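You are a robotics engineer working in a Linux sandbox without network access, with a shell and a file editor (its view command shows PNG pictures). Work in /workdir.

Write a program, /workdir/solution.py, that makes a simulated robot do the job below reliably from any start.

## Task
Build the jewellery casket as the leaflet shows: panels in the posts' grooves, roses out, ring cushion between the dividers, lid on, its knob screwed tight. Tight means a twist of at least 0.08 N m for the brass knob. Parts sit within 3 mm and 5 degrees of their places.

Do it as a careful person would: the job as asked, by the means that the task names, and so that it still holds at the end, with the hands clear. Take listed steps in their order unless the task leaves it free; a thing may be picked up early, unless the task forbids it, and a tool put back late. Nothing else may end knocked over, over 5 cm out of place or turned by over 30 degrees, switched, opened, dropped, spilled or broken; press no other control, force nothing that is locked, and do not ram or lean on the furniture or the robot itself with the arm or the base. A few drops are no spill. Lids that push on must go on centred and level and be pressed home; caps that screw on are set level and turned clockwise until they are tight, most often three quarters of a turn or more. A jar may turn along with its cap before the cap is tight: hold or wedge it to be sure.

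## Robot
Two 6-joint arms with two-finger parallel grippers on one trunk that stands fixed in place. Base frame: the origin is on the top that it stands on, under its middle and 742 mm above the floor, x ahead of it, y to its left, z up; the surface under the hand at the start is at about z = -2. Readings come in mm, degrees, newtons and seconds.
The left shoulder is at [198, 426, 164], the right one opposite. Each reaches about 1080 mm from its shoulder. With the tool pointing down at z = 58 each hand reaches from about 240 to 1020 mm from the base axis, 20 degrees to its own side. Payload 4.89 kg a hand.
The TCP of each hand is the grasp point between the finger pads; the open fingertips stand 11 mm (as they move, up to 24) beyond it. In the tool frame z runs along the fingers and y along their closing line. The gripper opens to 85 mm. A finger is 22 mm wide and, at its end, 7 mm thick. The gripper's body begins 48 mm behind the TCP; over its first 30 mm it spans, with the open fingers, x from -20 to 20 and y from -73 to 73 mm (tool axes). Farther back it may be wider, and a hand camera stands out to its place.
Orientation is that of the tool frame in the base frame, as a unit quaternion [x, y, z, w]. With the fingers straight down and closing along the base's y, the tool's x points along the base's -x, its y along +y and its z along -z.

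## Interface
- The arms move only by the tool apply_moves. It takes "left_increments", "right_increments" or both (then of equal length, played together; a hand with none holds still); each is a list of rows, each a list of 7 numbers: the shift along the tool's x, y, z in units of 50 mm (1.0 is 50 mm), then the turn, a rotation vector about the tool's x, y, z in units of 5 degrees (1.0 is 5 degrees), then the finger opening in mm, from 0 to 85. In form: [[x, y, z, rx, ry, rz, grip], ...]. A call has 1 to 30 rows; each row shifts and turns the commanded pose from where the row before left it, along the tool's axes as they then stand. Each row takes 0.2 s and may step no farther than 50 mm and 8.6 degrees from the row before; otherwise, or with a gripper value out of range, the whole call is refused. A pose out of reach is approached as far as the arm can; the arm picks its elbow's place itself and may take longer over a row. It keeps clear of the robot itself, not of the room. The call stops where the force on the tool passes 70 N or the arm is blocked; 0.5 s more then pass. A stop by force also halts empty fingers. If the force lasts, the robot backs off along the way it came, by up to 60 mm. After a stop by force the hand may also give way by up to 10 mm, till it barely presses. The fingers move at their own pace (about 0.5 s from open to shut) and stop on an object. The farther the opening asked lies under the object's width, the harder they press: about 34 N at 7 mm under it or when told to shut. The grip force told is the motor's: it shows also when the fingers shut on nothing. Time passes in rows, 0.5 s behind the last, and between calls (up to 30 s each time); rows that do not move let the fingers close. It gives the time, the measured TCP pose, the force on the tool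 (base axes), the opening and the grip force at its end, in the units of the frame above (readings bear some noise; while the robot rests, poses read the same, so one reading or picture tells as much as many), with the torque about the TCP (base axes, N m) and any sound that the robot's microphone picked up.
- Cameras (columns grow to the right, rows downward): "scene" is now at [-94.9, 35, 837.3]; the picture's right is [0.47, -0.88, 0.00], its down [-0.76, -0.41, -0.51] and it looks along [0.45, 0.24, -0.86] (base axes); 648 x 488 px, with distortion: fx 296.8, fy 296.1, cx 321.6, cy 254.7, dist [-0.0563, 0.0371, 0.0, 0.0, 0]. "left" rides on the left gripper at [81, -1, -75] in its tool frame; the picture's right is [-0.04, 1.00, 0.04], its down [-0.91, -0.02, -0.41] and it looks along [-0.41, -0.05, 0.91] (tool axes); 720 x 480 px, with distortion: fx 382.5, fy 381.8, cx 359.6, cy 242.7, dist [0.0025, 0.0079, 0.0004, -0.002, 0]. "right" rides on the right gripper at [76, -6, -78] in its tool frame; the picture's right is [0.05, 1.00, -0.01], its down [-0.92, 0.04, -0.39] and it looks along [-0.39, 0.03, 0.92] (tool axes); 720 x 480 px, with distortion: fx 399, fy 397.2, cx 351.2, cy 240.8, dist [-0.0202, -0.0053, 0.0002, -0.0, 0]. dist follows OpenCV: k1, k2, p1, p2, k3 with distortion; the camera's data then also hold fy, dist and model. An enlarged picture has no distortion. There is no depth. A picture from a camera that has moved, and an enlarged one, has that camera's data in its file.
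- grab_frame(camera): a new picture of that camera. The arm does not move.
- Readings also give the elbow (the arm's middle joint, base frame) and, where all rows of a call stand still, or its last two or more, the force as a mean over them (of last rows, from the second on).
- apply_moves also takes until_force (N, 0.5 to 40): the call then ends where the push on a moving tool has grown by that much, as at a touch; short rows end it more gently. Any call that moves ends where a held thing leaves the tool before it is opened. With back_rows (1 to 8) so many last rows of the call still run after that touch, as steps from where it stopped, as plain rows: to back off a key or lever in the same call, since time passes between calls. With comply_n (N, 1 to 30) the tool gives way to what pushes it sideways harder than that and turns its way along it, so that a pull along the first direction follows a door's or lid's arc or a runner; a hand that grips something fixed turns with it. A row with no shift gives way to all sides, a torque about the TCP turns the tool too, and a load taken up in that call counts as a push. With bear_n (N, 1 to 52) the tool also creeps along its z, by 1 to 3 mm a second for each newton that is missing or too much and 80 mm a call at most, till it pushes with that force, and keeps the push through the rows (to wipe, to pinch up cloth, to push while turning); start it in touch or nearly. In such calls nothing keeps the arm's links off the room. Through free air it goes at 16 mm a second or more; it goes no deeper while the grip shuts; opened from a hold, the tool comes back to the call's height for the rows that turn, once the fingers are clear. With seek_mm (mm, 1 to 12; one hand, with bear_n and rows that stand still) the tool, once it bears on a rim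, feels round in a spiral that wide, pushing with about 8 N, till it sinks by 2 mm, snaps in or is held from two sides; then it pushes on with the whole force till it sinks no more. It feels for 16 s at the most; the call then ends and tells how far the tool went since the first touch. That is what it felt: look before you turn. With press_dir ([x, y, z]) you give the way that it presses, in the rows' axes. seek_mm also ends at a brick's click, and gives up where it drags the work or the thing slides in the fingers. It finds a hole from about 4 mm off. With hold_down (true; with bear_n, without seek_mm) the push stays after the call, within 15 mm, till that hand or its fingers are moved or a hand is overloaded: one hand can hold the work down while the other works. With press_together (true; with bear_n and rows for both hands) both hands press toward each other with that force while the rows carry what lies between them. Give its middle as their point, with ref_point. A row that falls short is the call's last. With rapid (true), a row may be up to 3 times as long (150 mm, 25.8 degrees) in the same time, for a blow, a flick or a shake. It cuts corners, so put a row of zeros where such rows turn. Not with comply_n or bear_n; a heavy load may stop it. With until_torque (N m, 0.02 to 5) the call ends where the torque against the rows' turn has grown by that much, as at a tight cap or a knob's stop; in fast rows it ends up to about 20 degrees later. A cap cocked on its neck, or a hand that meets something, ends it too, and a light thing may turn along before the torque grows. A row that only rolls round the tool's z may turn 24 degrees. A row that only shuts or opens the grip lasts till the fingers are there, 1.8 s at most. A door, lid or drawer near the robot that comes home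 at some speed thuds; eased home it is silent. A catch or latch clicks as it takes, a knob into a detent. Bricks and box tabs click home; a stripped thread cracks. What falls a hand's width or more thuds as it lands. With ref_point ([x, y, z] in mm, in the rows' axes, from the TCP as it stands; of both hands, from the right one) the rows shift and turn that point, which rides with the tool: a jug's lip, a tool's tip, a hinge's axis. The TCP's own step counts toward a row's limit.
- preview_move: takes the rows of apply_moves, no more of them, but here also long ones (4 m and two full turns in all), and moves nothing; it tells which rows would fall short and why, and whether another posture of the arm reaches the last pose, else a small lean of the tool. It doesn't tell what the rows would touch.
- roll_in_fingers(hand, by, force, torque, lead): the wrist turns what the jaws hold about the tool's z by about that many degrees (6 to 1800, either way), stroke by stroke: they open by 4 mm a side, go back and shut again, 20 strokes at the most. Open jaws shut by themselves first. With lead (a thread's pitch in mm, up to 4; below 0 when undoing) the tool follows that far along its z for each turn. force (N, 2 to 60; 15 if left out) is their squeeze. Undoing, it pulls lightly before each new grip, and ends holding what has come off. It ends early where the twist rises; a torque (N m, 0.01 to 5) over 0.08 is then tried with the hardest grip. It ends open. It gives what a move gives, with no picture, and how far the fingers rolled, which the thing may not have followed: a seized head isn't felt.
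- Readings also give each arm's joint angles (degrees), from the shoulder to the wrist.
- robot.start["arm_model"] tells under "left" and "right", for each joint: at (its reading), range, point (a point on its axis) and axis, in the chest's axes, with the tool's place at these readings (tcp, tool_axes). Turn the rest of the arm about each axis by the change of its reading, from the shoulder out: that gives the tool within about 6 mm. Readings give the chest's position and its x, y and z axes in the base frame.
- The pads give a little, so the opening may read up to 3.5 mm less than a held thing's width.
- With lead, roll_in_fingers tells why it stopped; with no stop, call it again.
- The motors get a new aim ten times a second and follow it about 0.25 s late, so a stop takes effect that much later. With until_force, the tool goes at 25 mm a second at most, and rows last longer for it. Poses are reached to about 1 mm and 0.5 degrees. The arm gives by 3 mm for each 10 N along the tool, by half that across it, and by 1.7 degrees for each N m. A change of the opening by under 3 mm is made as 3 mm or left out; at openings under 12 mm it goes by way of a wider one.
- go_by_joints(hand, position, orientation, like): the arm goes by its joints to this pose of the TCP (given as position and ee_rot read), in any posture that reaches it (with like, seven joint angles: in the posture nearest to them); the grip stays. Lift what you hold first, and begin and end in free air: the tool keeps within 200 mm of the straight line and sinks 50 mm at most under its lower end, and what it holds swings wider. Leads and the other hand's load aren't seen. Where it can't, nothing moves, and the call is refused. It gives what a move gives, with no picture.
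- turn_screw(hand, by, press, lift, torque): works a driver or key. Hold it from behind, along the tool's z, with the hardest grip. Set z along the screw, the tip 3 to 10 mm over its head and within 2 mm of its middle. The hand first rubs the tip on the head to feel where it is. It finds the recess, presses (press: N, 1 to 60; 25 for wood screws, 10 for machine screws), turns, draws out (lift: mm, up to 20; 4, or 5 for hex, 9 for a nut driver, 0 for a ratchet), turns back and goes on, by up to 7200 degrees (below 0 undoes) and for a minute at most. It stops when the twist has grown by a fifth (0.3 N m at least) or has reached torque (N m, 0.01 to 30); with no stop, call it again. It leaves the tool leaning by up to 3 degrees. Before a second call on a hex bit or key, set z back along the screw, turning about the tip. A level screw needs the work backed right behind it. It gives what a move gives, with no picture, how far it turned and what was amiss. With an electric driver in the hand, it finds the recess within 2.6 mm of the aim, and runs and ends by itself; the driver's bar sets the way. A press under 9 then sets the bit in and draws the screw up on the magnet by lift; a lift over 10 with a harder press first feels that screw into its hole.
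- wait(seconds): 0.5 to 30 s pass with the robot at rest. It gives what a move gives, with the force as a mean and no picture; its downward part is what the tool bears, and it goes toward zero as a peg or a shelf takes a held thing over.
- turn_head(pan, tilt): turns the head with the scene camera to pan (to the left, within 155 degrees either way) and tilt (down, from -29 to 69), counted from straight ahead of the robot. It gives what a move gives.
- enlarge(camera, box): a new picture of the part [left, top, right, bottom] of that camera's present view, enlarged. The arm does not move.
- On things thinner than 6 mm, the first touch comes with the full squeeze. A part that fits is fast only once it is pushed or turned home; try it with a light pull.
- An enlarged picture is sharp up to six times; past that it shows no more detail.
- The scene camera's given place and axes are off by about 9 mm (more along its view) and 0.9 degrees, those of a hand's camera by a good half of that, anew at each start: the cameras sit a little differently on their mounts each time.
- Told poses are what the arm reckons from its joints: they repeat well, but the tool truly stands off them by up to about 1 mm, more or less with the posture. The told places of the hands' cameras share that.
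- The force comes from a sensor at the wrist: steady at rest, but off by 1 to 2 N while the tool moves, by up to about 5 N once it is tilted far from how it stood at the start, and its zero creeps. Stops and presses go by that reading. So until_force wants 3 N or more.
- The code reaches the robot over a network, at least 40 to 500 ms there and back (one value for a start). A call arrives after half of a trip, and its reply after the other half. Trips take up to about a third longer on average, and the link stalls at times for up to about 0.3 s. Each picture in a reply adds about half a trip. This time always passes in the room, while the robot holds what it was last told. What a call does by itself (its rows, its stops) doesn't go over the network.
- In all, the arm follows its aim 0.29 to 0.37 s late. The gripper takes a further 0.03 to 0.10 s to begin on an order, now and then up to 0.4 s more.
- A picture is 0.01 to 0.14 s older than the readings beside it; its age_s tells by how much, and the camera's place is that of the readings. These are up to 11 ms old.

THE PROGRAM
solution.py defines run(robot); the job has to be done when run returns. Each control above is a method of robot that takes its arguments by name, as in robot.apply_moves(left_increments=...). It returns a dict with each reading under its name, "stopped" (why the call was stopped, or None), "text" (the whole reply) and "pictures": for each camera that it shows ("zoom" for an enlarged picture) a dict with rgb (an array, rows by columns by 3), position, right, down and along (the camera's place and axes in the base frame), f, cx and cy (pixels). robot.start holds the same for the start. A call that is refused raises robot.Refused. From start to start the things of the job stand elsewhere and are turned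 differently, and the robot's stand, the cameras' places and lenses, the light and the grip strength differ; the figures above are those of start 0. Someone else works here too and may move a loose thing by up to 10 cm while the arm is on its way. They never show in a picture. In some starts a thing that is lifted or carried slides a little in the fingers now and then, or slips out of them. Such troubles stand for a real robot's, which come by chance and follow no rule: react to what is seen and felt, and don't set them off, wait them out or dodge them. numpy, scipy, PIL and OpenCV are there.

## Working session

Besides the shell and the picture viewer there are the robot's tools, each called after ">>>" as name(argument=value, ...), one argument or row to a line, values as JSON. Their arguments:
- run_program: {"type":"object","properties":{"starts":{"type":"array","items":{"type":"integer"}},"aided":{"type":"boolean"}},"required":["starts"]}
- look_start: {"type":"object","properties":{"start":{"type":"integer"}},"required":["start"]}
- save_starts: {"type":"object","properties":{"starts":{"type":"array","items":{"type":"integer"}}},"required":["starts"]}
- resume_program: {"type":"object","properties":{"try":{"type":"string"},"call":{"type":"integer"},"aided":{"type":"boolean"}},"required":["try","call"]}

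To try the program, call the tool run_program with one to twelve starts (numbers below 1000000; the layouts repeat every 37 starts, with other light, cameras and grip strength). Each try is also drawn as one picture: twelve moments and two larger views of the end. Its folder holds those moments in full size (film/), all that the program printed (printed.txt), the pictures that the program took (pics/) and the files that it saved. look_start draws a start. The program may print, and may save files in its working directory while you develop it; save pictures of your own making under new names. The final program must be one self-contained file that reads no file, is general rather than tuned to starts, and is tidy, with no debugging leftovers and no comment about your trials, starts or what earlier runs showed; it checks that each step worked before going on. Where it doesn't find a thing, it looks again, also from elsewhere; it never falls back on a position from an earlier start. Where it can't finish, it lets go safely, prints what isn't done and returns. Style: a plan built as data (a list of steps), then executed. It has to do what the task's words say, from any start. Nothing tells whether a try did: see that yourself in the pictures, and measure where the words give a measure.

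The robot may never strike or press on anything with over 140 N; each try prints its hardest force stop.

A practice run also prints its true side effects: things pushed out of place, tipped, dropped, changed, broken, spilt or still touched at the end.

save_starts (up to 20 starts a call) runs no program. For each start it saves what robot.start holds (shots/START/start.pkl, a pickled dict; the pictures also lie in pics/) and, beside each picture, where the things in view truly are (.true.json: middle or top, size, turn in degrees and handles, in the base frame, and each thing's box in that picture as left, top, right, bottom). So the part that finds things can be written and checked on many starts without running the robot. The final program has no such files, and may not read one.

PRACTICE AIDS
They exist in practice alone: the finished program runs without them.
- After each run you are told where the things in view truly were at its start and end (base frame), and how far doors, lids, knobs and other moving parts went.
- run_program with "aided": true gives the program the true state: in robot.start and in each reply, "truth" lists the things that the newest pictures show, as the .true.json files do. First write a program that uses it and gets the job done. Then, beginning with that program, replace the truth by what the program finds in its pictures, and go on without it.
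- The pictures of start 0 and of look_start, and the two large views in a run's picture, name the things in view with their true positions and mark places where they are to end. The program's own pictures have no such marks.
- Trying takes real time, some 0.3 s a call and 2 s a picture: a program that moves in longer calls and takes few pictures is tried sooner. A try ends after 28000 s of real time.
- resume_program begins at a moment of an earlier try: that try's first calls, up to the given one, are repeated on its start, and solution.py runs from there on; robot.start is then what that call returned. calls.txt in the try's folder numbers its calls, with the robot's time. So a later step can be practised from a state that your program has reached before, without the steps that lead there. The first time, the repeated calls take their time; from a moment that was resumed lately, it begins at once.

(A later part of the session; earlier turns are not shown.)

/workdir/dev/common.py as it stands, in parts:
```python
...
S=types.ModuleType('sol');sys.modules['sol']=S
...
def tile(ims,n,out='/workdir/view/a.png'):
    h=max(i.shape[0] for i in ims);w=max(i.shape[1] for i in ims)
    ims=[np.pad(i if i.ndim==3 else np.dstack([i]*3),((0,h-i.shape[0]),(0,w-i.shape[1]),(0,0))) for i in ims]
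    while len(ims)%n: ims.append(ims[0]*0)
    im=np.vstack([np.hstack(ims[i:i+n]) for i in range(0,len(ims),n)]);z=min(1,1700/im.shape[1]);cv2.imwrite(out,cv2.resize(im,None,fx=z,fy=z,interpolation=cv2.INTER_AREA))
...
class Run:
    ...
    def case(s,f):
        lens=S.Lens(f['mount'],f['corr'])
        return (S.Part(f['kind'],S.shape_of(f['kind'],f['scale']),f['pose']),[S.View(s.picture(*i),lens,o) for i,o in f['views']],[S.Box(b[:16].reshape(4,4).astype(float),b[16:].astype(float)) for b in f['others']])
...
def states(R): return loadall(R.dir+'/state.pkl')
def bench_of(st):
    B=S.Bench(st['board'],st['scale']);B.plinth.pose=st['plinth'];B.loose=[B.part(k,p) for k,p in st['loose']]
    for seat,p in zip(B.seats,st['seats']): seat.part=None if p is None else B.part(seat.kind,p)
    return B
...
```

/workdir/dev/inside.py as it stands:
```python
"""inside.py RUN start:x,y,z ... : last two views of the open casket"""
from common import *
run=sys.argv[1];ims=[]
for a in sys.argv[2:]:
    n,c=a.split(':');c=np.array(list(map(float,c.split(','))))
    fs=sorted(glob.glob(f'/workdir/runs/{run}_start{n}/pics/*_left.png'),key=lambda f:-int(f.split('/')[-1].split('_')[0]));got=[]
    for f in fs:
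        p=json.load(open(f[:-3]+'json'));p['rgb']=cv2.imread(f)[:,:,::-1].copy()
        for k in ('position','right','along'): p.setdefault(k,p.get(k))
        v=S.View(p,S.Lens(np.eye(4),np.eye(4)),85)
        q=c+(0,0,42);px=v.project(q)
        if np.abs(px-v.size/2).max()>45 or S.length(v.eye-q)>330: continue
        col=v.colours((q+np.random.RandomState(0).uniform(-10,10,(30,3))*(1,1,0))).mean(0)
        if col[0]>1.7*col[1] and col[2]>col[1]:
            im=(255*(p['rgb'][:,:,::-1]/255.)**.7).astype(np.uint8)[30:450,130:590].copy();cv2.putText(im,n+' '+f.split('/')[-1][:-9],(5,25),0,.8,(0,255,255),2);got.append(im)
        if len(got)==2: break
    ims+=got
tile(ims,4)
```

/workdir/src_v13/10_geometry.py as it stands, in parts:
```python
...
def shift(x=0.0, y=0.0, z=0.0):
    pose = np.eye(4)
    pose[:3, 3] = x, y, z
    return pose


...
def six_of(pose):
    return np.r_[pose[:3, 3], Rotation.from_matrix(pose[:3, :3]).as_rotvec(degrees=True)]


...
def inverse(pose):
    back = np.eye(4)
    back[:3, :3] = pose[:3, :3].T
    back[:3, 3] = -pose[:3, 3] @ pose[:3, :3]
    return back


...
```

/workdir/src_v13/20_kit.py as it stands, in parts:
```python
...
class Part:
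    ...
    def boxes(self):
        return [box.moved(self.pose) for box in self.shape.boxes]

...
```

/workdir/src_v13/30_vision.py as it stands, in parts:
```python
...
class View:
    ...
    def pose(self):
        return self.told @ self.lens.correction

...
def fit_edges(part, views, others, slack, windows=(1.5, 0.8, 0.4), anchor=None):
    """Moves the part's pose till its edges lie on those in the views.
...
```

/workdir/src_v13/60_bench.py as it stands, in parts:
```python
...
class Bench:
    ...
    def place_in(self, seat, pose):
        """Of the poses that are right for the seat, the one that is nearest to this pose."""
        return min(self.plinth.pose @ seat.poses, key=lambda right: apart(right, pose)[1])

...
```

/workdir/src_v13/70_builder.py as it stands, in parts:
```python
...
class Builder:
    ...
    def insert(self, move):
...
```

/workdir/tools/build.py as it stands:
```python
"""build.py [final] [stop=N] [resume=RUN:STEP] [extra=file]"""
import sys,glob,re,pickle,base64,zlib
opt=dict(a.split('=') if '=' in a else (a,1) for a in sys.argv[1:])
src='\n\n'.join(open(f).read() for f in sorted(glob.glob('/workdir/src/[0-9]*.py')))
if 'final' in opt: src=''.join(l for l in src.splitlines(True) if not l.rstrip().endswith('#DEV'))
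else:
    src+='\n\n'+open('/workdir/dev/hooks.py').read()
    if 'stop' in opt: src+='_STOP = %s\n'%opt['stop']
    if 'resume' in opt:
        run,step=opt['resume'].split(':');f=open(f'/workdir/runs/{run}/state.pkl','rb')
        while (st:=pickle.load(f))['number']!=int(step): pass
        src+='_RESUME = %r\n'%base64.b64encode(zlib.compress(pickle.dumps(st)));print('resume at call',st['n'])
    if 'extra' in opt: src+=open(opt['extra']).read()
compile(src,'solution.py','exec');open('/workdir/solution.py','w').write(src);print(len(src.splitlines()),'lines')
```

View /workdir/view/c.png

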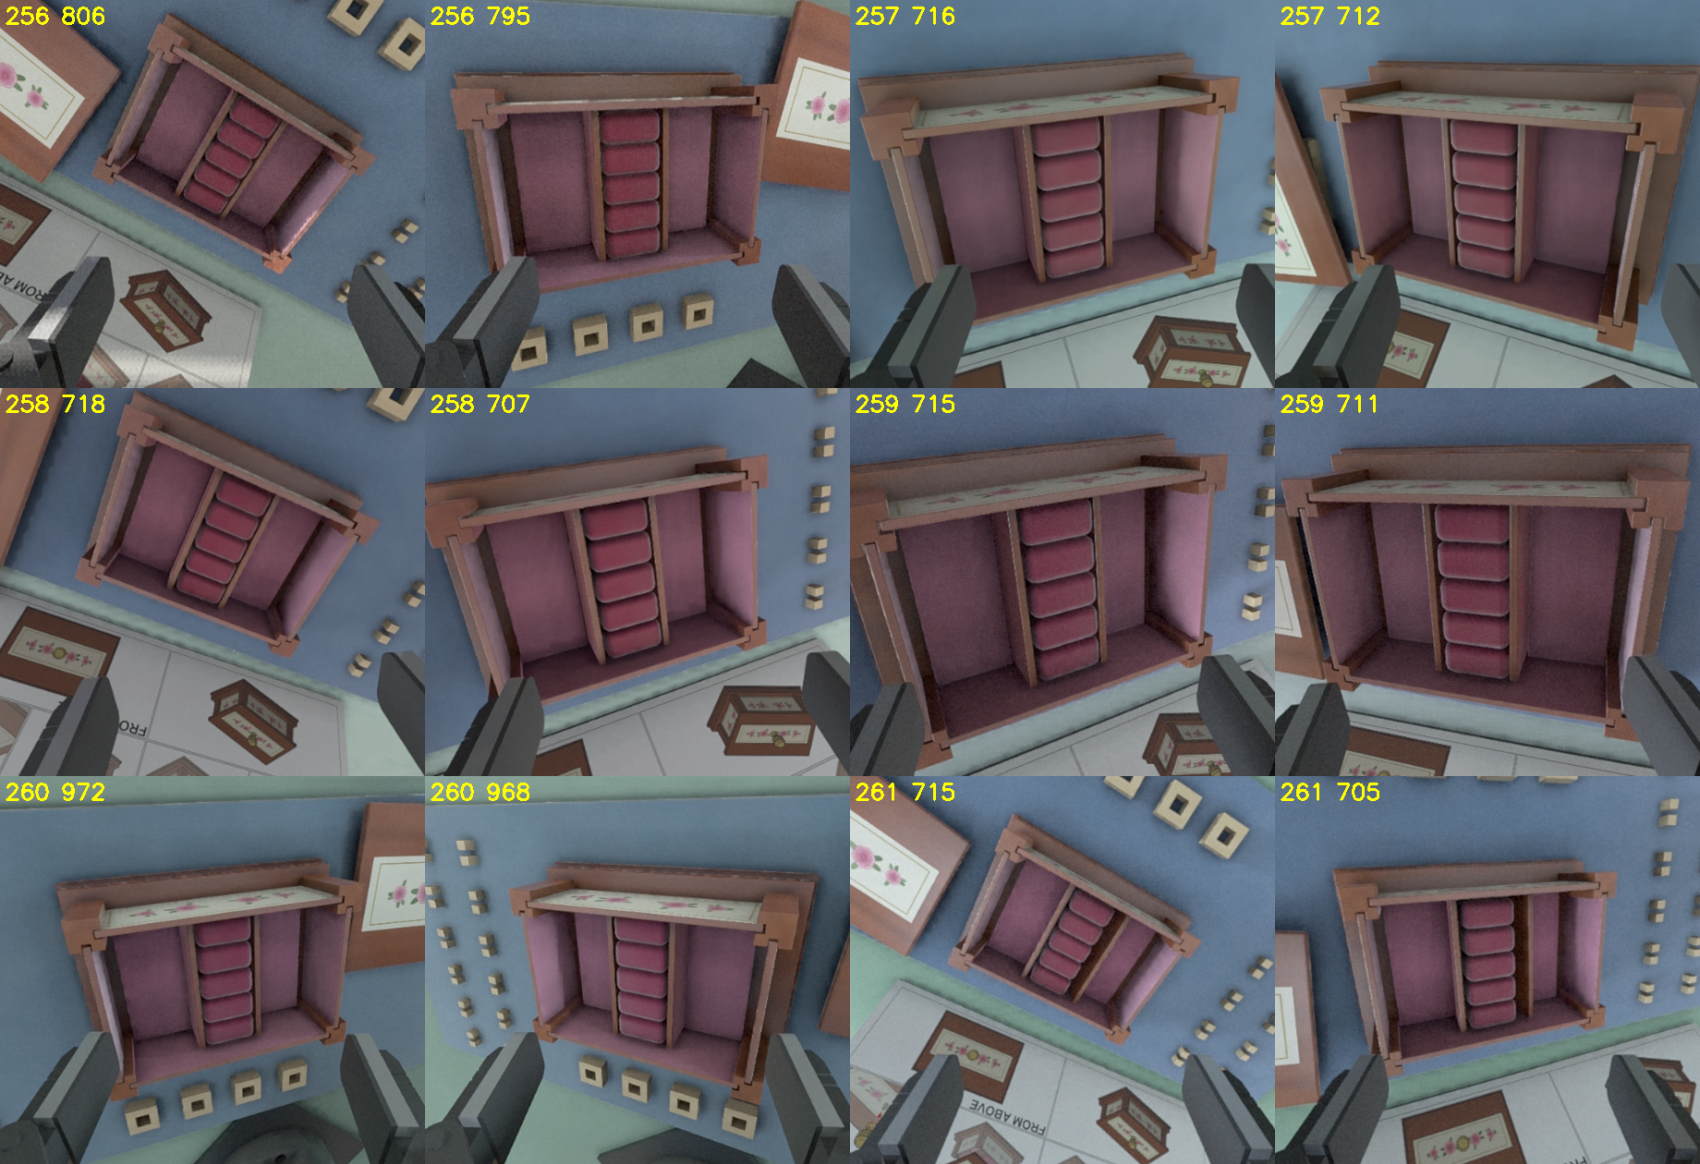

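View /workdir/view/a.png

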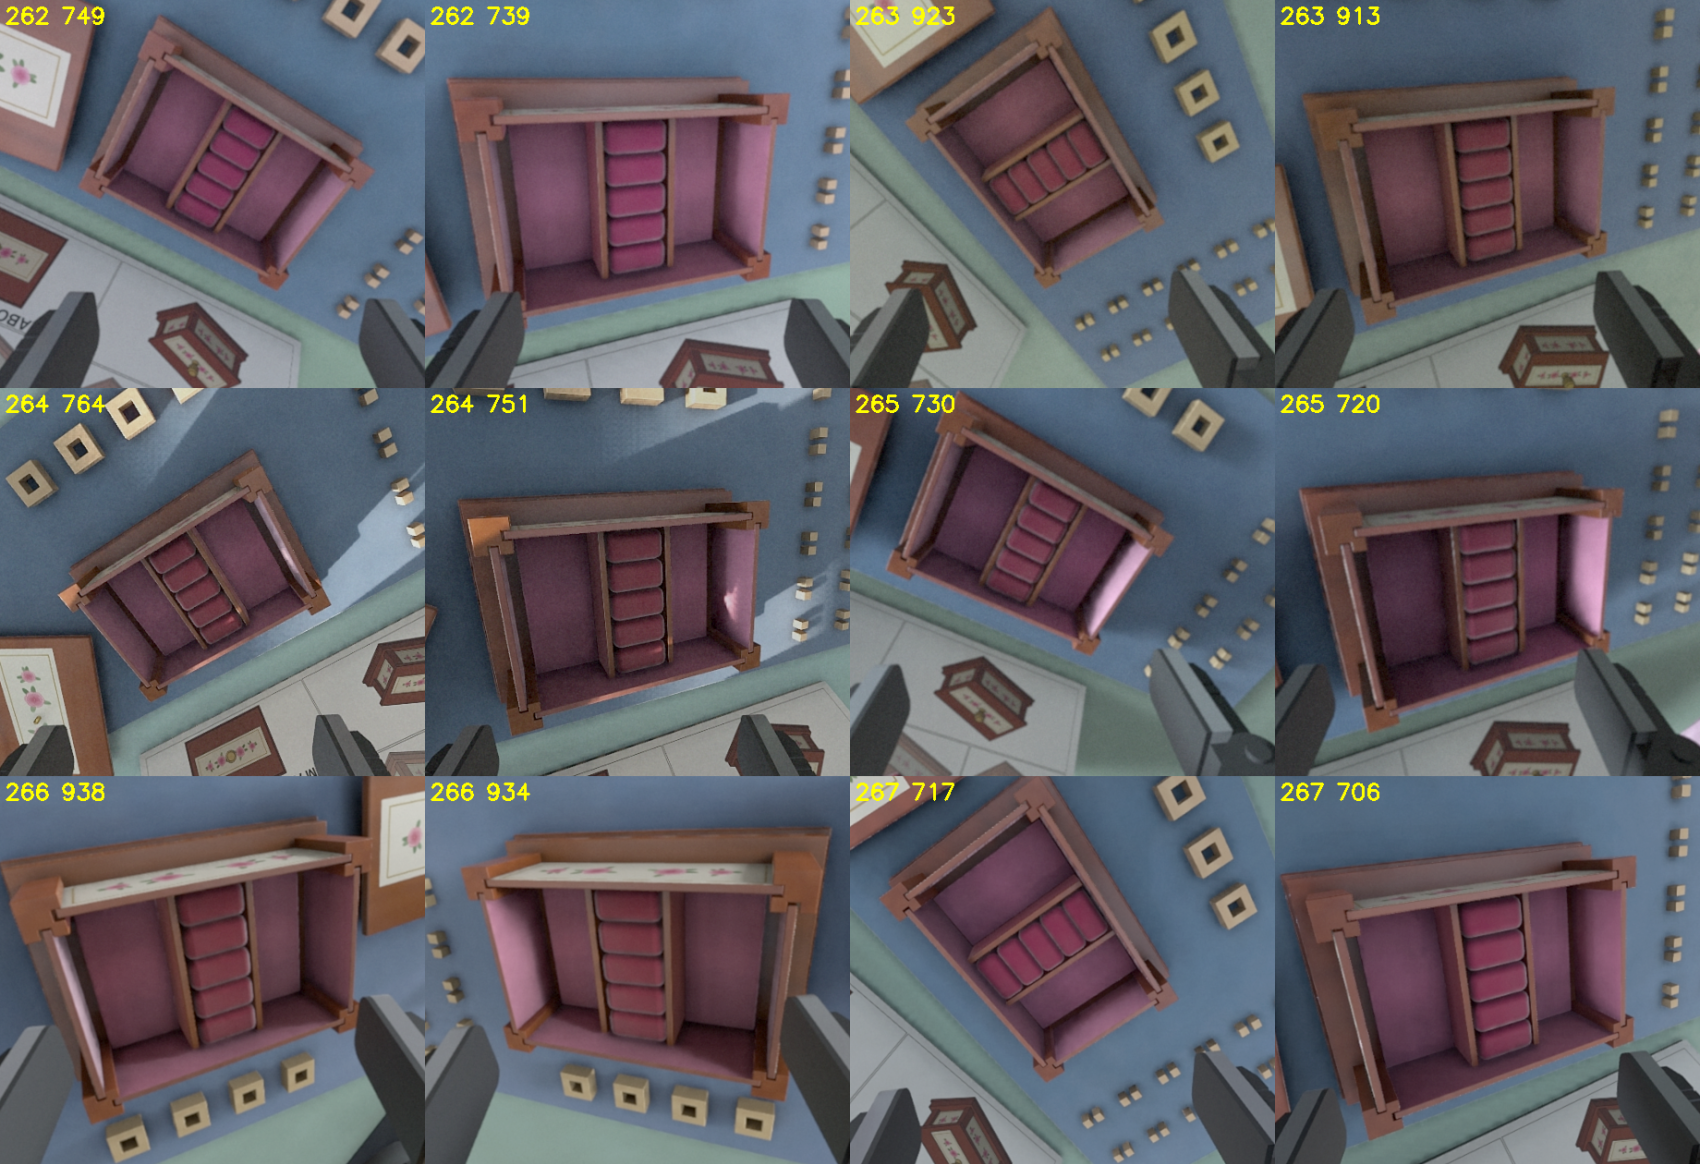

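```bash
cd /workdir && ls runs/045_start261 runs/045_start261/pics | tail -62 | tr '\n' ' '; echo; ls runs/045_start261/pics/*.png | sed 's/.*\///' | sort -n | awk -F_ '$1>560 && $1<730' | tr '\n' ' '; echo; head -3 runs/045_start261/calls.txt; awk '$1+0>=640 && $1+0<=716' runs/045_start261/calls.txt | cut -c1-150
```

```text
701_left.json 701_left.png 702_zoom.json 702_zoom.png 705_left.json 705_left.png 706_zoom.json 706_zoom.png 715_left.json 715_left.png 718_left.json 718_left.png 722_left.json 722_left.png 723_zoom.json 723_zoom.png 726_left.json 726_left.png 727_zoom.json 727_zoom.png 737_left.json 737_left.png 746_left.json 746_left.png 747_zoom.json 747_zoom.png 750_left.json 750_left.png 751_zoom.json 751_zoom.png 761_left.json 761_left.png 765_left.json 765_left.png 768_left.json 768_left.png 769_zoom.json 769_zoom.png 772_left.json 772_left.png 773_zoom.json 773_zoom.png 785_left.json 785_left.png 786_zoom.json 786_zoom.png 797_left.json 797_left.png 798_zoom.json 798_zoom.png 801_left.json 801_left.png 802_zoom.json 802_zoom.png 830_left.json 830_left.png 831_zoom.json 831_zoom.png 834_left.json 834_left.png 835_zoom.json 835_zoom.png 
563_left.png 564_zoom.png 567_left.png 568_zoom.png 571_left.png 572_zoom.png 575_left.png 576_zoom.png 591_left.png 592_zoom.png 600_left.png 601_zoom.png 604_left.png 605_zoom.png 611_left.png 612_zoom.png 615_left.png 616_zoom.png 619_left.png 620_zoom.png 624_left.png 625_zoom.png 639_left.png 640_zoom.png 652_left.png 653_zoom.png 656_left.png 657_zoom.png 663_left.png 666_left.png 669_left.png 670_zoom.png 673_left.png 674_zoom.png 683_left.png 684_zoom.png 701_left.png 702_zoom.png 705_left.png 706_zoom.png 715_left.png 718_left.png 722_left.png 723_zoom.png 726_left.png 727_zoom.png 
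1 0.1 s preview_move
2 4.7 s apply_moves
3 4.8 s preview_move
640 898.5 s apply_moves
641 900.0 s apply_moves
642 900.2 s preview_move
643 902.1 s apply_moves
644 903.6 s apply_moves
645 908.0 s apply_moves
646 910.3 s apply_moves
647 910.5 s preview_move
648 912.6 s apply_moves
649 912.7 s grab_frame
650 912.9 s enlarge
651 913.1 s preview_move
652 915.6 s apply_moves
653 915.7 s grab_frame
654 915.9 s enlarge
655 916.3 s preview_move
656 916.4 s preview_move
657 916.6 s preview_move
658 916.7 s preview_move
659 917.0 s preview_move
660 917.1 s preview_move
661 917.3 s preview_move
662 920.0 s apply_moves
663 920.1 s grab_frame
664 920.3 s preview_move
665 922.3 s apply_moves
666 922.4 s grab_frame
667 922.8 s preview_move
668 927.6 s apply_moves
669 927.6 s grab_frame
670 927.8 s enlarge
671 928.0 s preview_move
672 932.0 s apply_moves
673 932.0 s grab_frame
674 932.2 s enlarge
675 934.1 s apply_moves
676 935.7 s apply_moves
677 937.2 s apply_moves
678 938.8 s apply_moves
679 942.2 s apply_moves
680 943.7 s apply_moves
681 946.6 s apply_moves
682 946.9 s preview_move
683 951.2 s apply_moves
684 951.3 s grab_frame
685 953.0 s apply_moves
686 954.5 s apply_moves
687 958.2 s apply_moves
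688 960.7 s apply_moves
689 962.2 s apply_moves
690 964.6 s apply_moves
691 964.7 s preview_move
692 966.9 s apply_moves
693 967.0 s grab_frame
694 967.1 s enlarge
695 967.3 s preview_move
696 969.9 s apply_moves
697 970.0 s grab_frame
698 970.1 s enlarge
699 970.4 s preview_move
700 970.5 s preview_move
701 970.6 s preview_move
702 970.8 s preview_move
703 970.9 s preview_move
704 972.7 s preview_move
705 972.8 s preview_move
706 973.0 s preview_move
707 975.3 s apply_moves
708 975.4 s grab_frame
709 975.7 s preview_move
710 977.6 s apply_moves
711 977.7 s grab_frame
712 978.0 s preview_move
713 981.8 s apply_moves
714 981.9 s grab_frame
715 982.0 s enlarge
716 982.2 s preview_move
```

```bash
cd /workdir && python - <<'E'
import sys;sys.path.insert(0,'dev')
from common import *
ims=[]
for n in '601_zoom 605_zoom 653_zoom 657_zoom 663_left 666_left 683_left 684_zoom 701_left 702_zoom 706_zoom 718_left'.split():
    im=(255*(cv2.imread(f'runs/045_start261/pics/{n}.png')/255.)**.7).astype(np.uint8);cv2.putText(im,n,(5,25),0,.8,(0,255,255),2);ims.append(im)
tile(ims,3)
E
```

```text
(no output)
```

View /workdir/view/a.png

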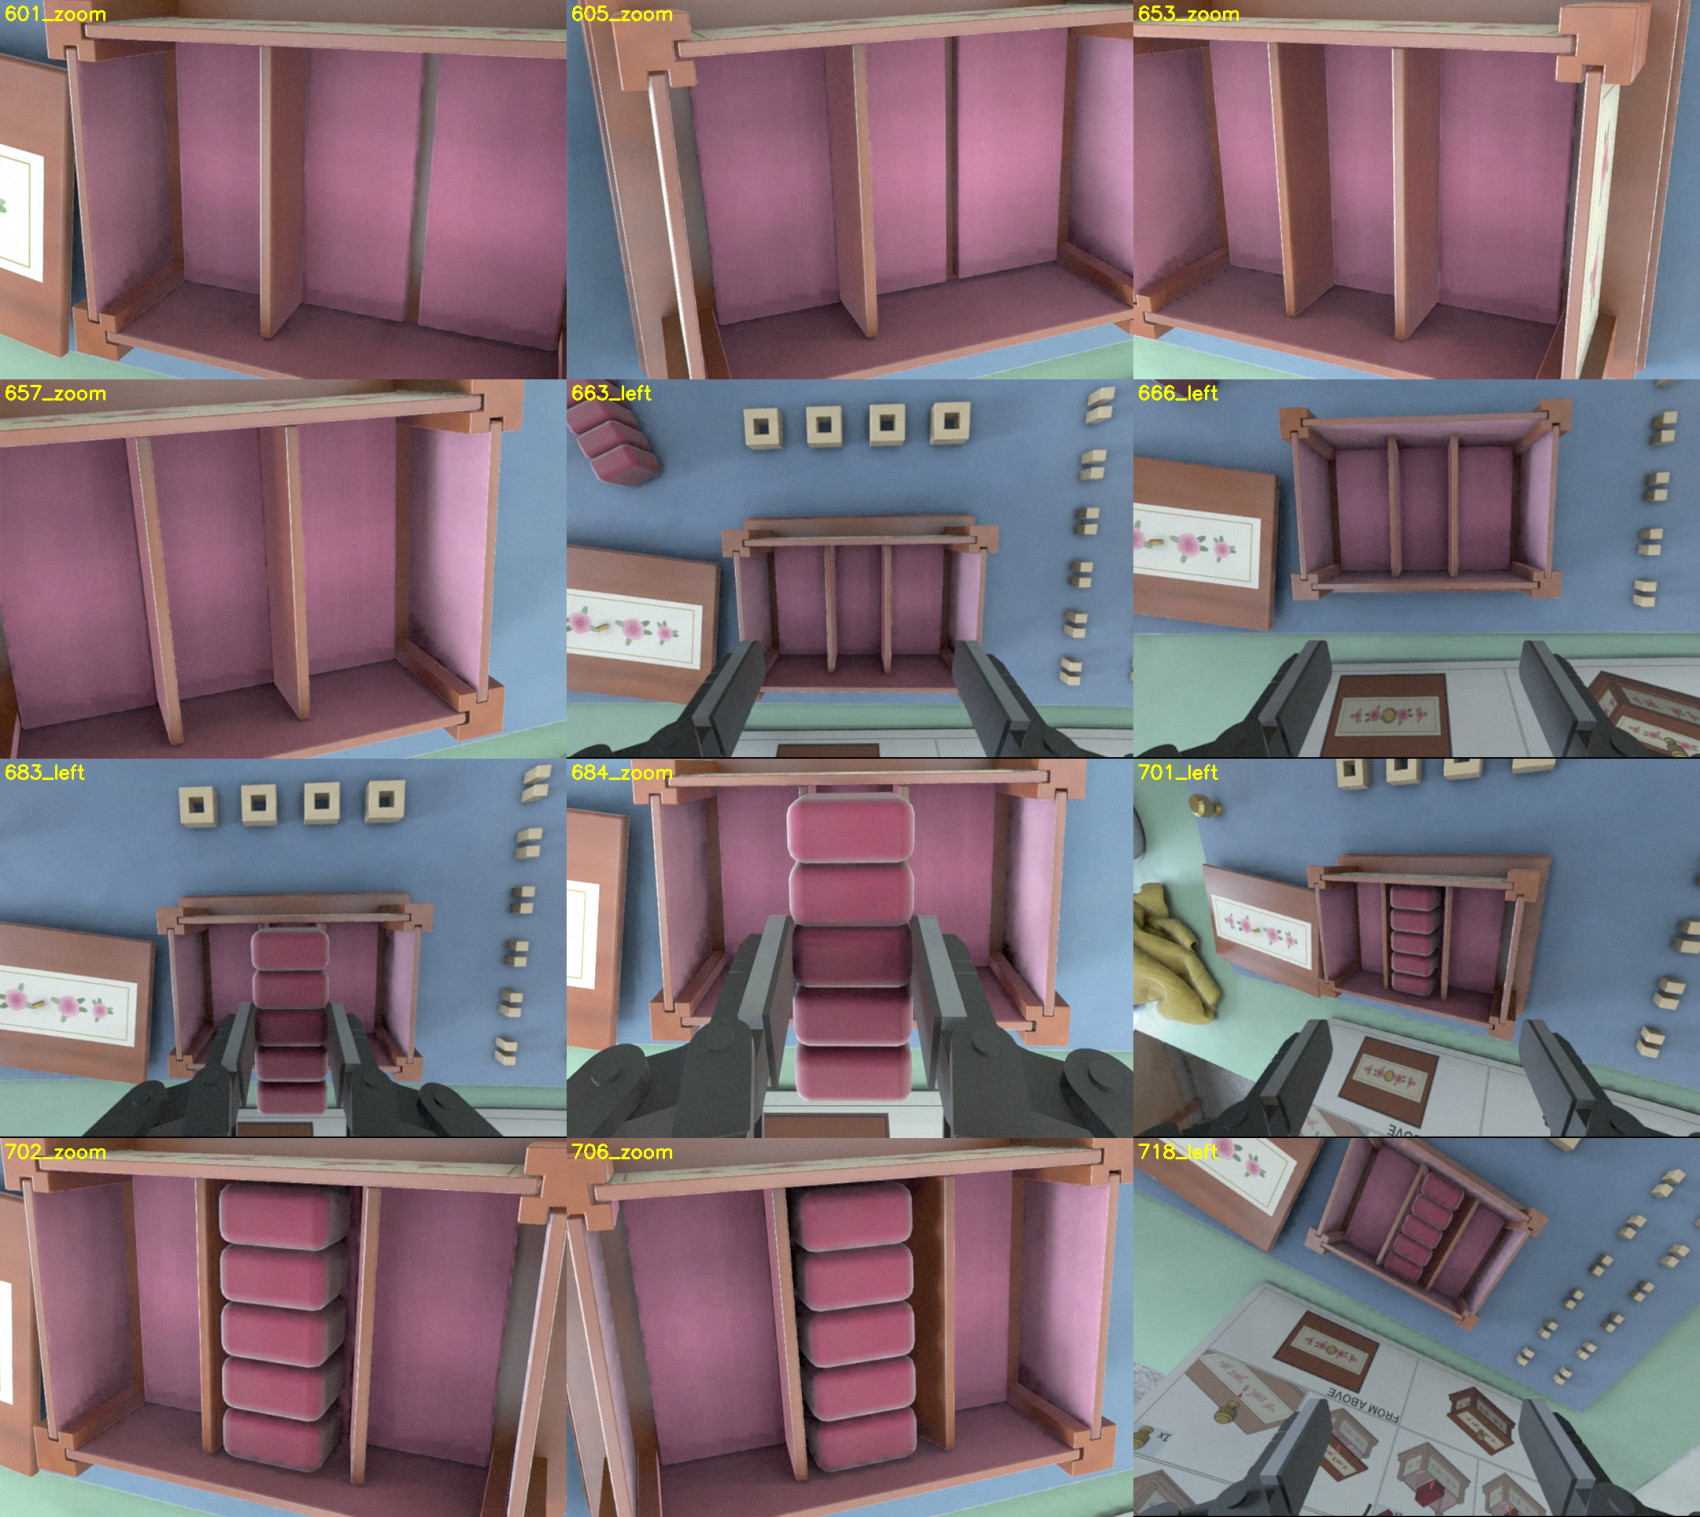

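```bash
cd /workdir && awk '$1+0>=616 && $1+0<=650' runs/045_start261/calls.txt | tr '\n' ';'; echo; ls runs/045_start261; python tools/build.py stop=90; awk '/STEP.* cushion/,/INSPECT cushion/' runs/040_start233/log.txt | cut -c1-170
```

```text
616 854.8 s preview_move;617 859.6 s apply_moves;618 859.7 s grab_frame;619 859.8 s enlarge;620 860.0 s preview_move;621 864.0 s apply_moves;622 864.1 s grab_frame;623 864.2 s enlarge;624 865.9 s apply_moves;625 867.5 s apply_moves;626 870.8 s apply_moves;627 872.3 s apply_moves;628 875.3 s apply_moves;629 875.5 s preview_move;630 880.2 s apply_moves;631 880.3 s grab_frame;632 880.5 s enlarge;633 882.1 s apply_moves;634 885.2 s apply_moves;635 886.8 s apply_moves;636 890.4 s apply_moves;637 893.6 s apply_moves;638 894.5 s apply_moves;639 896.1 s apply_moves;640 898.5 s apply_moves;641 900.0 s apply_moves;642 900.2 s preview_move;643 902.1 s apply_moves;644 903.6 s apply_moves;645 908.0 s apply_moves;646 910.3 s apply_moves;647 910.5 s preview_move;648 912.6 s apply_moves;649 912.7 s grab_frame;650 912.9 s enlarge;
calls.txt
film
film.png
pics
printed.txt
solution.py
2468 lines
[1297 1742] ==== STEP 28 cushion
[1301 1742] MOVE cushion (224.4 203.7 4.7 yaw -13.5 tilt 2.7) pitch 0 cost 2.0 (422.4 263.2 28.0 yaw -137.3 tilt 0.1) True
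[1307 1748] measure divider 0.81 0.81 [-0.   -0.01  0.   -0.02  0.    0.1 ] (408.0 249.1 22.4 yaw 132.7 tilt 0.1)
[1307 1748] measure divider 0.90 0.89 [ 0.28 -0.06 -0.    0.02  0.01 -0.1 ] (437.5 277.0 22.6 yaw 132.3 tilt 0.1)
[1307 1748] measure long panel 0.93 0.89 [ 0.26 -0.01 -0.02  0.01 -0.    0.12] (455.3 227.9 21.9 yaw -137.6 tilt 0.1)
[1307 1748] measure long panel 0.94 0.94 [0.15 0.23 0.   0.02 0.   0.1 ] (389.5 298.1 22.2 yaw 42.7 tilt 0.2)
[1307 1748] fitting -0.261 0.176 -0.132 [-0.38  0.06 -0.44 -0.29  0.09  0.25  0.16  0.2 ]
[1315 1755] measure cushion 0.81 0.77 [ 1.16 -0.09  0.67 -0.96 -3.73 -0.05] (225.5 203.4 5.3 yaw -13.6 tilt 1.1)
[1315 1755] measure cushion 0.84 0.84 [ 0.05 -0.1   0.17 -0.12 -0.01  0.06] (225.5 203.2 5.4 yaw -13.5 tilt 1.2)
[1317 1759] settle 1 0.47 [ 0.16 -0.28  0.31  0.17 -0.03  0.15]
[1318 1762] feel 30.7 of 31.7 False 4.0 [0.1 0.8 0.6] [ 0.01  0.08 -0.02] [ 0.02  0.14 -0.03  0.15]
[1319 1764] gripped 34.5 [0.2 0.4 0.6]
[1320 1767] feel -16.0 of -16.0 False 5.0 [ 0.3  0.5 -0.7] [-0.01  0.05 -0.02] [-0.  0.  0.  0.]
[1325 1776] measure cushion 0.84 0.84 [-0.09  0.28  0.15 -0.13  0.13  0.01] (423.7 263.5 86.0 yaw -137.1 tilt 0.2)
[1325 1776] hold [-0.49 -0.    0.74 -0.13  0.44 -0.01]
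[1327 1780] settle 2 0.36 [-0.1  -0.3   0.04 -0.14 -0.07  0.05]
[1328 1783] feel 18.2 of 17.4 False 3.0 [-0.1  0.7  0.1] [ 0.04 -0.09 -0.02] [-0.21  0.41 -0.07  0.05]
[1329 1784] settle 1 0.54 [-0.23 -0.15  0.06  0.22 -0.11  0.05]
[1330 1788] feel 5.5 of 5.6 False 3.0 [-0.1  0.8  0.4] [ 0.05 -0.09 -0.02] [-0.44 -0.08  0.36  0.05]
[1330 1788] PECK [0. 0. 0.] False [ 0.3   0.19 -3.06]
[1331 1791] feel 13.3 of 13.0 False 3.0 [0.  1.2 0.5] [ 0.09 -0.12 -0.02] [-0.45 -0.22 -0.13  0.05]
[1332 1792] opened 43.2 [0.  1.1 0.4]
[1338 1804] feel 16.0 of 19.2 True 4.0 [-0.2  0.6  1.4] [ 0.03 -0.07 -0.02] [ 0.14  0.54  0.01 -0.  ]
[1338 1804] pressed, left 0.17
[1347 1812] measure cushion 0.90 0.89 [ 0.07  0.69 -0.25  0.12 -0.07 -0.  ] (423.1 262.7 27.9 yaw -137.5 tilt 0.1)
[1347 1812] track 0.81 [ 0.05  0.07 -0.02 -0.01 -0.01  0.02]
[1347 1812] INSPECT cushion [-0.23  0.79 -0.06  0.13 -0.07 -0.15]
```

>>> run_program(
  starts=[261],
)

```text
start 261: the program ran to its end; ended at 1237 s after 778 calls; force stops 0; side effects: none; picture: runs/046_start261/film.png
truly, at the start (base frame, mm): corner post middle [410.0, 531.0, 37.0], turned -133.0 degrees; corner post middle [345.0, 414.0, 38.0], turned -133.0 degrees; corner post middle [312.0, 378.0, 38.0], turned 47.0 degrees; corner post middle [234.0, 300.0, 37.0], turned 41.0 degrees; long rose panel middle [595.0, 442.0, 32.0], turned 47.0 degrees; long rose panel middle [627.0, 413.0, 32.0], turned 47.0 degrees; short rose panel middle [469.0, 560.0, 32.0], turned 11.0 degrees; short rose panel middle [501.0, 531.0, 32.0], turned 47.0 degrees; divider middle [532.0, 501.0, 24.0], turned 47.0 degrees; divider middle [569.0, 457.0, 24.0], turned 47.0 degrees; ring cushion middle [191.0, 256.0, 22.0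], turned -110.0 degrees; casket lid middle [300.0, 134.0, 28.0], turned 39.0 degrees; brass knob middle [157.0, 184.0, 21.0], turned 36.0 degrees; casket leaflet middle [648.0, 197.0, 132.0], turned -132.0 degrees; casket plinth middle [428.0, 303.0, 20.0], turned -133.0 degrees; yellow shorts middle [165.0, -122.0, 33.0], its own corners (two of the hem, then the upper outer ends) [[124.0, -154.0, 1.0], [213.0, -230.0, 1.0], [297.0, -161.0, 3.0], [206.0, -39.0, 3.0]], the middle of its top edge [234.0, -163.0, 1.0], 18% lying open
truly, at the end (base frame, mm): corner post middle [413.0, 214.0, 43.0], turned 47.0 degrees; corner post middle [341.0, 281.0, 43.0], turned -43.0 degrees; short rose panel middle [377.0, 247.0, 49.0], turned -44.0 degrees; casket lid middle [429.0, 303.0, 77.0], turned 46.0 degrees; brass knob middle [429.0, 303.0, 91.0], turned -14.0 degrees; casket plinth middle [428.0, 303.0, 20.0], turned -133.0 degrees; blue work board middle [401.0, 328.0, 10.0], turned -133.0 degrees; casket leaflet middle [648.0, 197.0, 132.0], turned -132.0 degrees
The casket is built.
```

```bash
cd /workdir && cp solution_045_final.py.txt solution.py; awk '/STEP.* cushion/,/INSPECT cushion/' runs/046_start261/log.txt | cut -c1-170; python dev/inside.py 046 261:429,303,20
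```

```text
[609 852] ==== STEP 12 cushion
[612 852] MOVE cushion (191.0 255.3 7.9 yaw -110.1 tilt 0.6) pitch 15 cost 8.0 (427.8 301.8 30.9 yaw -133.0 tilt 0.0) True
[618 858] measure divider 0.81 0.79 [ 0.95  0.07  0.   -0.01  0.   -0.18] (413.8 286.7 24.7 yaw 136.9 tilt 0.2)
[618 858] measure divider 0.79 0.75 [ 0.32 -0.04  0.   -0.01  0.   -0.04] (442.1 317.4 25.2 yaw 136.8 tilt 0.1)
[618 858] measure long panel 0.70 0.57 [-0.47 -0.05 -0.03  0.01 -0.   -0.05] (464.1 268.5 24.7 yaw -132.8 tilt 0.0)
[618 858] measure long panel 0.83 0.80 [ 0.09  0.05  0.01  0.17 -0.    0.03] (392.3 335.7 24.7 yaw 47.0 tilt 0.4)
[618 858] fitting -0.18 0.181 -0.082 [ 0.05 -0.23 -0.45 -0.08  0.46  0.32 -0.03 -0.03]
[626 867] measure cushion 0.73 0.69 [-0.76 -0.41 -0.    0.03  0.03 -0.34] (190.8 256.2 7.9 yaw -110.4 tilt 0.0)
[626 867] measure cushion 0.74 0.74 [ 0.13  0.38  0.08  0.01  0.   -0.01] (191.2 255.9 8.0 yaw -110.4 tilt 0.1)
[628 871] settle 1 0.19 [ 0.05  0.09 -0.57  0.16 -0.15 -0.09]
[629 875] feel 32.7 of 32.6 False 4.0 [-0.6  0.1  0.3] [ 0.03 -0.11 -0.02] [-0.19  0.2  -0.15 -0.09]
[630 876] gripped 34.8 [-1.   0.3  0. ]
[631 879] feel -16.2 of -16.0 False 5.0 [-1.2 -0.2  0. ] [-0.05 -0.13 -0.01] [ 0.73  0.16  0.02 -0.01]
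[635 884] measure cushion 0.77 0.77 [-0.32 -0.72 -0.4  -0.26 -0.02  0.13] (427.9 303.0 88.8 yaw -132.7 tilt 0.4)
[635 884] hold [ 0.75  0.34  0.49  0.06  0.14 -0.12]
[636 886] settle 1 0.76 [ 0.28  0.54 -0.16  0.1  -0.1  -0.01]
[637 889] feel 17.8 of 17.3 False 3.0 [-0.9 -0.3  0. ] [-0.09 -0.12 -0.01] [-0.03  0.39 -0.1  -0.01]
[638 891] settle 1 0.73 [-0.5   0.37  0.06  0.01 -0.05 -0.13]
[639 894] feel 5.3 of 5.5 False 3.0 [-1.6 -0.2  0.4] [-0.15 -0.2  -0.04] [-0.66  0.08 -0.05 -0.13]
[639 894] PECK [0. 0. 0.] False [-0.09  0.78 -2.99]
[640 898] feel 12.7 of 13.4 True 3.0 [-0.8  0.   0.6] [-0.09 -0.09 -0.02] [ 0.97  0.13 -0.06  0.33]
[641 899] feel -0.1 of 0.7 True 3.5 [-0.4 -0.5  0.3] [-0.08 -0.02 -0.01] [ 0.46 -0.03  0.04  0.09]
[642 900] feel 0.3 of 0.8 False 4.5 [-1.  0.  3.] [-0.05 -0.03 -0.01] [0.37 0.11 0.04 0.09]
[643 901] opened 43.6 [-0.9 -0.1  0.1]
[649 913] feel 15.7 of 19.0 True 4.0 [-0.7 -0.6  1.5] [-0.17 -0.02 -0.02] [ 0.15  0.04 -0.26  0.38]
[649 913] pressed, left 0.28
[658 921] measure cushion 0.87 0.84 [ 0.38  0.39 -0.13  0.08  0.01 -0.22] (428.1 301.3 31.0 yaw -133.3 tilt 0.0)
[658 921] track 0.71 [-0.14  0.04  0.09 -0.   -0.    0.01]
[658 921] INSPECT cushion [ 0.34  0.53  0.06  0.08  0.01 -0.32]
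```

View /workdir/view/a.png

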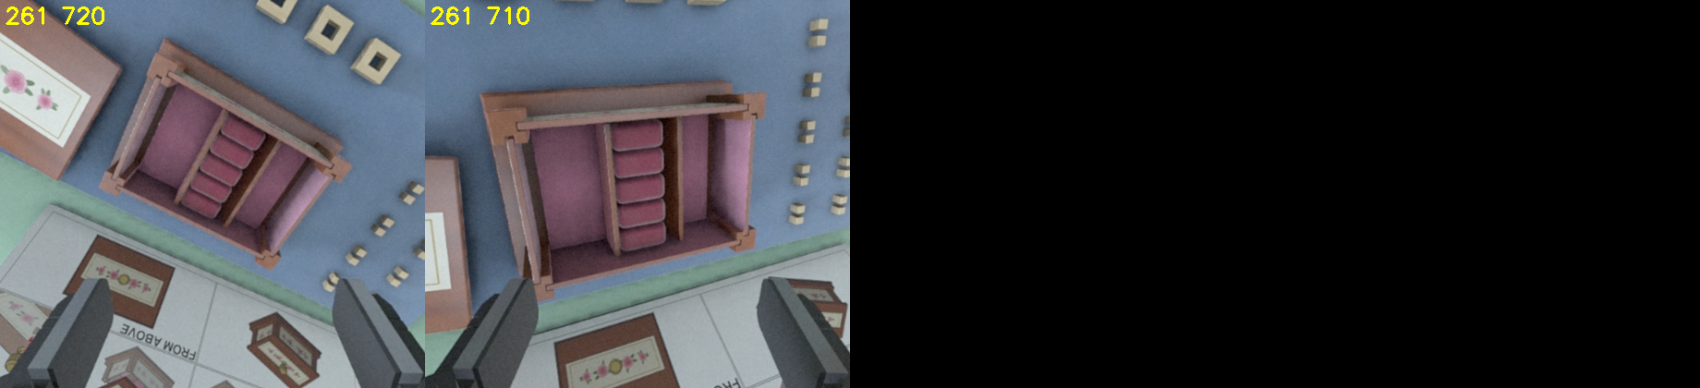

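```bash
cd /workdir && grep -H "MOVE cushion.*True" runs/0[1-4]*/log.txt | sed 's/.*runs.\([0-9_a-z]*\).*pitch \([-0-9]*\).*/\2 \1/' | awk '{c[$1]++; if($1!=0) s[$1]=s[$1]" "$2} END{for(k in c) print k,c[k],s[k]}'; cat > dev/divs.py <<'E'
"""the dividers as seen in the look-over of the seated cushion"""
from common import *
from multiprocessing import Pool
S.log=lambda *a:None
def one(name):
    try:
        R=Run(name);st=[s for s in states(R) if s['seats'][10] is not None and s['seats'][11] is None][0]
        fs=[f for f in R.fits if f['kind']=='plinth' and len(f['views'])==2 and f['views'][0][0][0]<=st['n']]
        B=bench_of(st);views=R.case(fs[-1])[1]
    except Exception as e: return None
    out=name
    for seat in B.seats:
        if seat.kind=='divider':
            p=seat.part
            f=S.fit_edges(p,views,B.boxes(p),(3,3,1,2,1,4),(2.5,1.2,.6))
            six=S.six_of(S.inverse(B.place_in(seat,f.pose)@S.shift(z=16))@f.pose@S.shift(z=16))
            out+='  | %.2f %.2f %s'%(f.score,f.worst,six.round(1))
    return out
if __name__=='__main__':
    cv2.setNumThreads(1)
    names=[f.split('/')[-2] for p in sys.argv[1:] for f in sorted(glob.glob(f'/workdir/runs/{p}*/log.txt'))]
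    with Pool(2) as P:
        for s in P.imap(one,names):
            if s: print(s,flush=True)
E
time python dev/divs.py 027 028 032 040 046
```

```text
-8 9  026_start199 026_start205 026_start208 029_start212 030_start212 032_start236 037_start245 037_start254 040_start249
0 119 
8 9  010_start2 010_start2 010_start2 011_start0 019_start185 019_start193 028_start222 028_start230 031_start230
15 4  011_start2 019_start187 028_start224 046_start261
028_start221  | 0.86 0.83 [-0.8 -0.1  0.2 -0.5  0.5  0.6]  | 0.76 0.75 [-0.4 -0.3 -0.4 -0.4  0.5  0.4]
028_start222  | 0.89 0.84 [ 0.4 -0.3  0.3 -1.4  0.3  0. ]  | 0.83 0.82 [ 0.7  0.5  0.3  0.1  0.1 -0.2]
028_start223  | 0.97 0.96 [ 0.7  0.4 -0.2  0.5  0.  -0.4]  | 0.96 0.94 [ 0.7  1.  -0.1 -0.3  0.1 -0.2]
028_start224  | 0.57 0.50 [-2.3  1.9 -1.1 -0.3 -0.3  0.3]  | 0.85 0.80 [ 0.2 -0.3 -0.4  0.9  0.1  0.2]
028_start225  | 0.88 0.85 [ 0.6 -0.1  0.5 -0.9  0.1  0.3]  | 0.90 0.87 [0.4 0.  0.7 0.7 0.3 0.4]
028_start226  | 0.91 0.88 [ 1.2 -1.   0.1 -1.5  0.2  0.2]  | 0.86 0.84 [ 0.   0.4  0.1 -0.5 -0.3  0.1]
028_start227  | 0.93 0.89 [ 0.2 -0.   0.4 -1.7 -0.2  0.1]  | 0.90 0.89 [ 1.   0.   0.2  0.  -0.3 -0. ]
028_start229  | 0.93 0.90 [ 0.2 -0.7 -0.3 -1.2 -0.1  0.1]  | 0.91 0.90 [ 0.9 -0.1 -0.3  0.3  0.  -0.2]
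028_start230  | 0.94 0.90 [ 0.  -0.7 -0.1 -1.7  0.3  0.8]  | 0.85 0.84 [ 1.5 -0.3 -0.  -0.3 -0.1  0.7]
028_start231  | 0.92 0.89 [-0.5 -0.6 -0.2 -1.2 -0.2  0.2]  | 0.87 0.87 [-0.2  0.6 -0.2  0.3 -0.1  0. ]
032_start232  | 0.94 0.93 [ 0.7 -0.3  0.  -0.3  0.  -0. ]  | 0.87 0.84 [ 0.4 -0.4 -0.4 -0.8 -0.2  0.2]
032_start233  | 0.92 0.89 [-0.1 -0.8 -0.3 -0.8  0.3  0.2]  | 0.89 0.88 [-1.4 -0.  -0.1  1.4  0.1  0.3]
032_start234  | 0.66 0.62 [-0.9 -0.4 -0.2 -1.5  0.1  0.1]  | 0.73 0.69 [ 2.7 -0.6  0.  -0.6 -0.2  0.6]
032_start235  | 0.89 0.89 [ 2.1  0.8 -0.2  2.1  0.3 -0.1]  | 0.88 0.86 [ 0.8  0.1 -0.4 -0.4  0.1  0. ]
032_start236  | 0.84 0.81 [ 0.8 -0.2  0.2 -1.3  0.1  0.2]  | 0.79 0.74 [1.  0.3 0.2 0.3 0.4 0. ]
032_start237  | 0.77 0.72 [ 0.  -0.7 -0.1 -0.9  0.4  0.5]  | 0.68 0.65 [-0.3 -0.2  0.3 -0.9 -0.3  0.6]
032_start238  | 0.94 0.92 [ 0.5  0.1  0.   0.8  0.3 -0.2]  | 0.93 0.92 [-0.5  0.3 -0.   1.  -0.1  0. ]
032_start239  | 0.90 0.86 [ 0.4 -0.2  0.1 -2.   0.1  0.1]  | 0.82 0.79 [-1.2 -0.2  0.  -0.  -0.3  0.2]
032_start240  | 0.84 0.82 [ 1.4  0.   0.2 -0.9 -0.1  0.1]  | 0.78 0.78 [ 1.4  0.3  0.5  0.7  0.2 -0.3]
032_start241  | 0.94 0.93 [ 0.6 -0.4 -0.6 -0.7 -0.2  0.2]  | 0.95 0.94 [ 0.4 -0.3 -0.2  0.   0.2  0.5]
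032_start242  | 0.87 0.82 [-0.3  0.2 -0.3  1.1 -0.1  0.1]  | 0.84 0.81 [-0.8 -0.1 -0.4 -0.  -0.   0.1]
032_start243  | 0.94 0.93 [ 0.4  0.2 -0.3 -0.1 -0.1  0.1]  | 0.92 0.91 [ 0.7 -0.2 -0.1 -1.4  0.3 -0.3]
040_start233  | 0.92 0.90 [ 0.2 -0.2  0.4 -0.8  0.2 -0.2]  | 0.90 0.90 [-0.4 -0.1  0.6  1.   0.2  0. ]
040_start234  | 0.71 0.71 [-0.5 -1.1  0.5 -1.5  0.3  0.4]  | 0.63 0.59 [ 0.5 -0.2  0.7 -0.6 -0.   0.6]
040_start237  | 0.75 0.71 [ 0.2 -0.5 -0.4 -0.5  0.2  0.2]  | 0.65 0.62 [ 0.2 -0.6 -0.2 -1.1 -0.2  0.1]
040_start241  | 0.96 0.95 [ 0.7 -0.5  0.2 -0.5  0.2  0.2]  | 0.81 0.81 [ 0.3 -0.3  0.   0.7  0.1  0.4]
040_start249  | 0.88 0.85 [ 0.2 -0.6 -0.  -0.7  0.1  0.2]  | 0.49 0.48 [ 0.7 -1.3 -3.3  1.1 -0.1 -0. ]
040_start255  | 0.89 0.84 [-0.5  0.   0.4 -1.6 -0.1 -0.3]  | 0.89 0.88 [-0.1 -0.1 -0.3 -0.2 -0.1 -0.2]
046_start261  | 0.58 0.52 [-0.7 -0.9  0.8 -0.4 -0.2 -0.8]  | 0.79 0.71 [-0.4  0.   0.6  0.5  0.5 -0.1]
real	0m3.489s
user	0m5.675s
sys	0m0.262s
```

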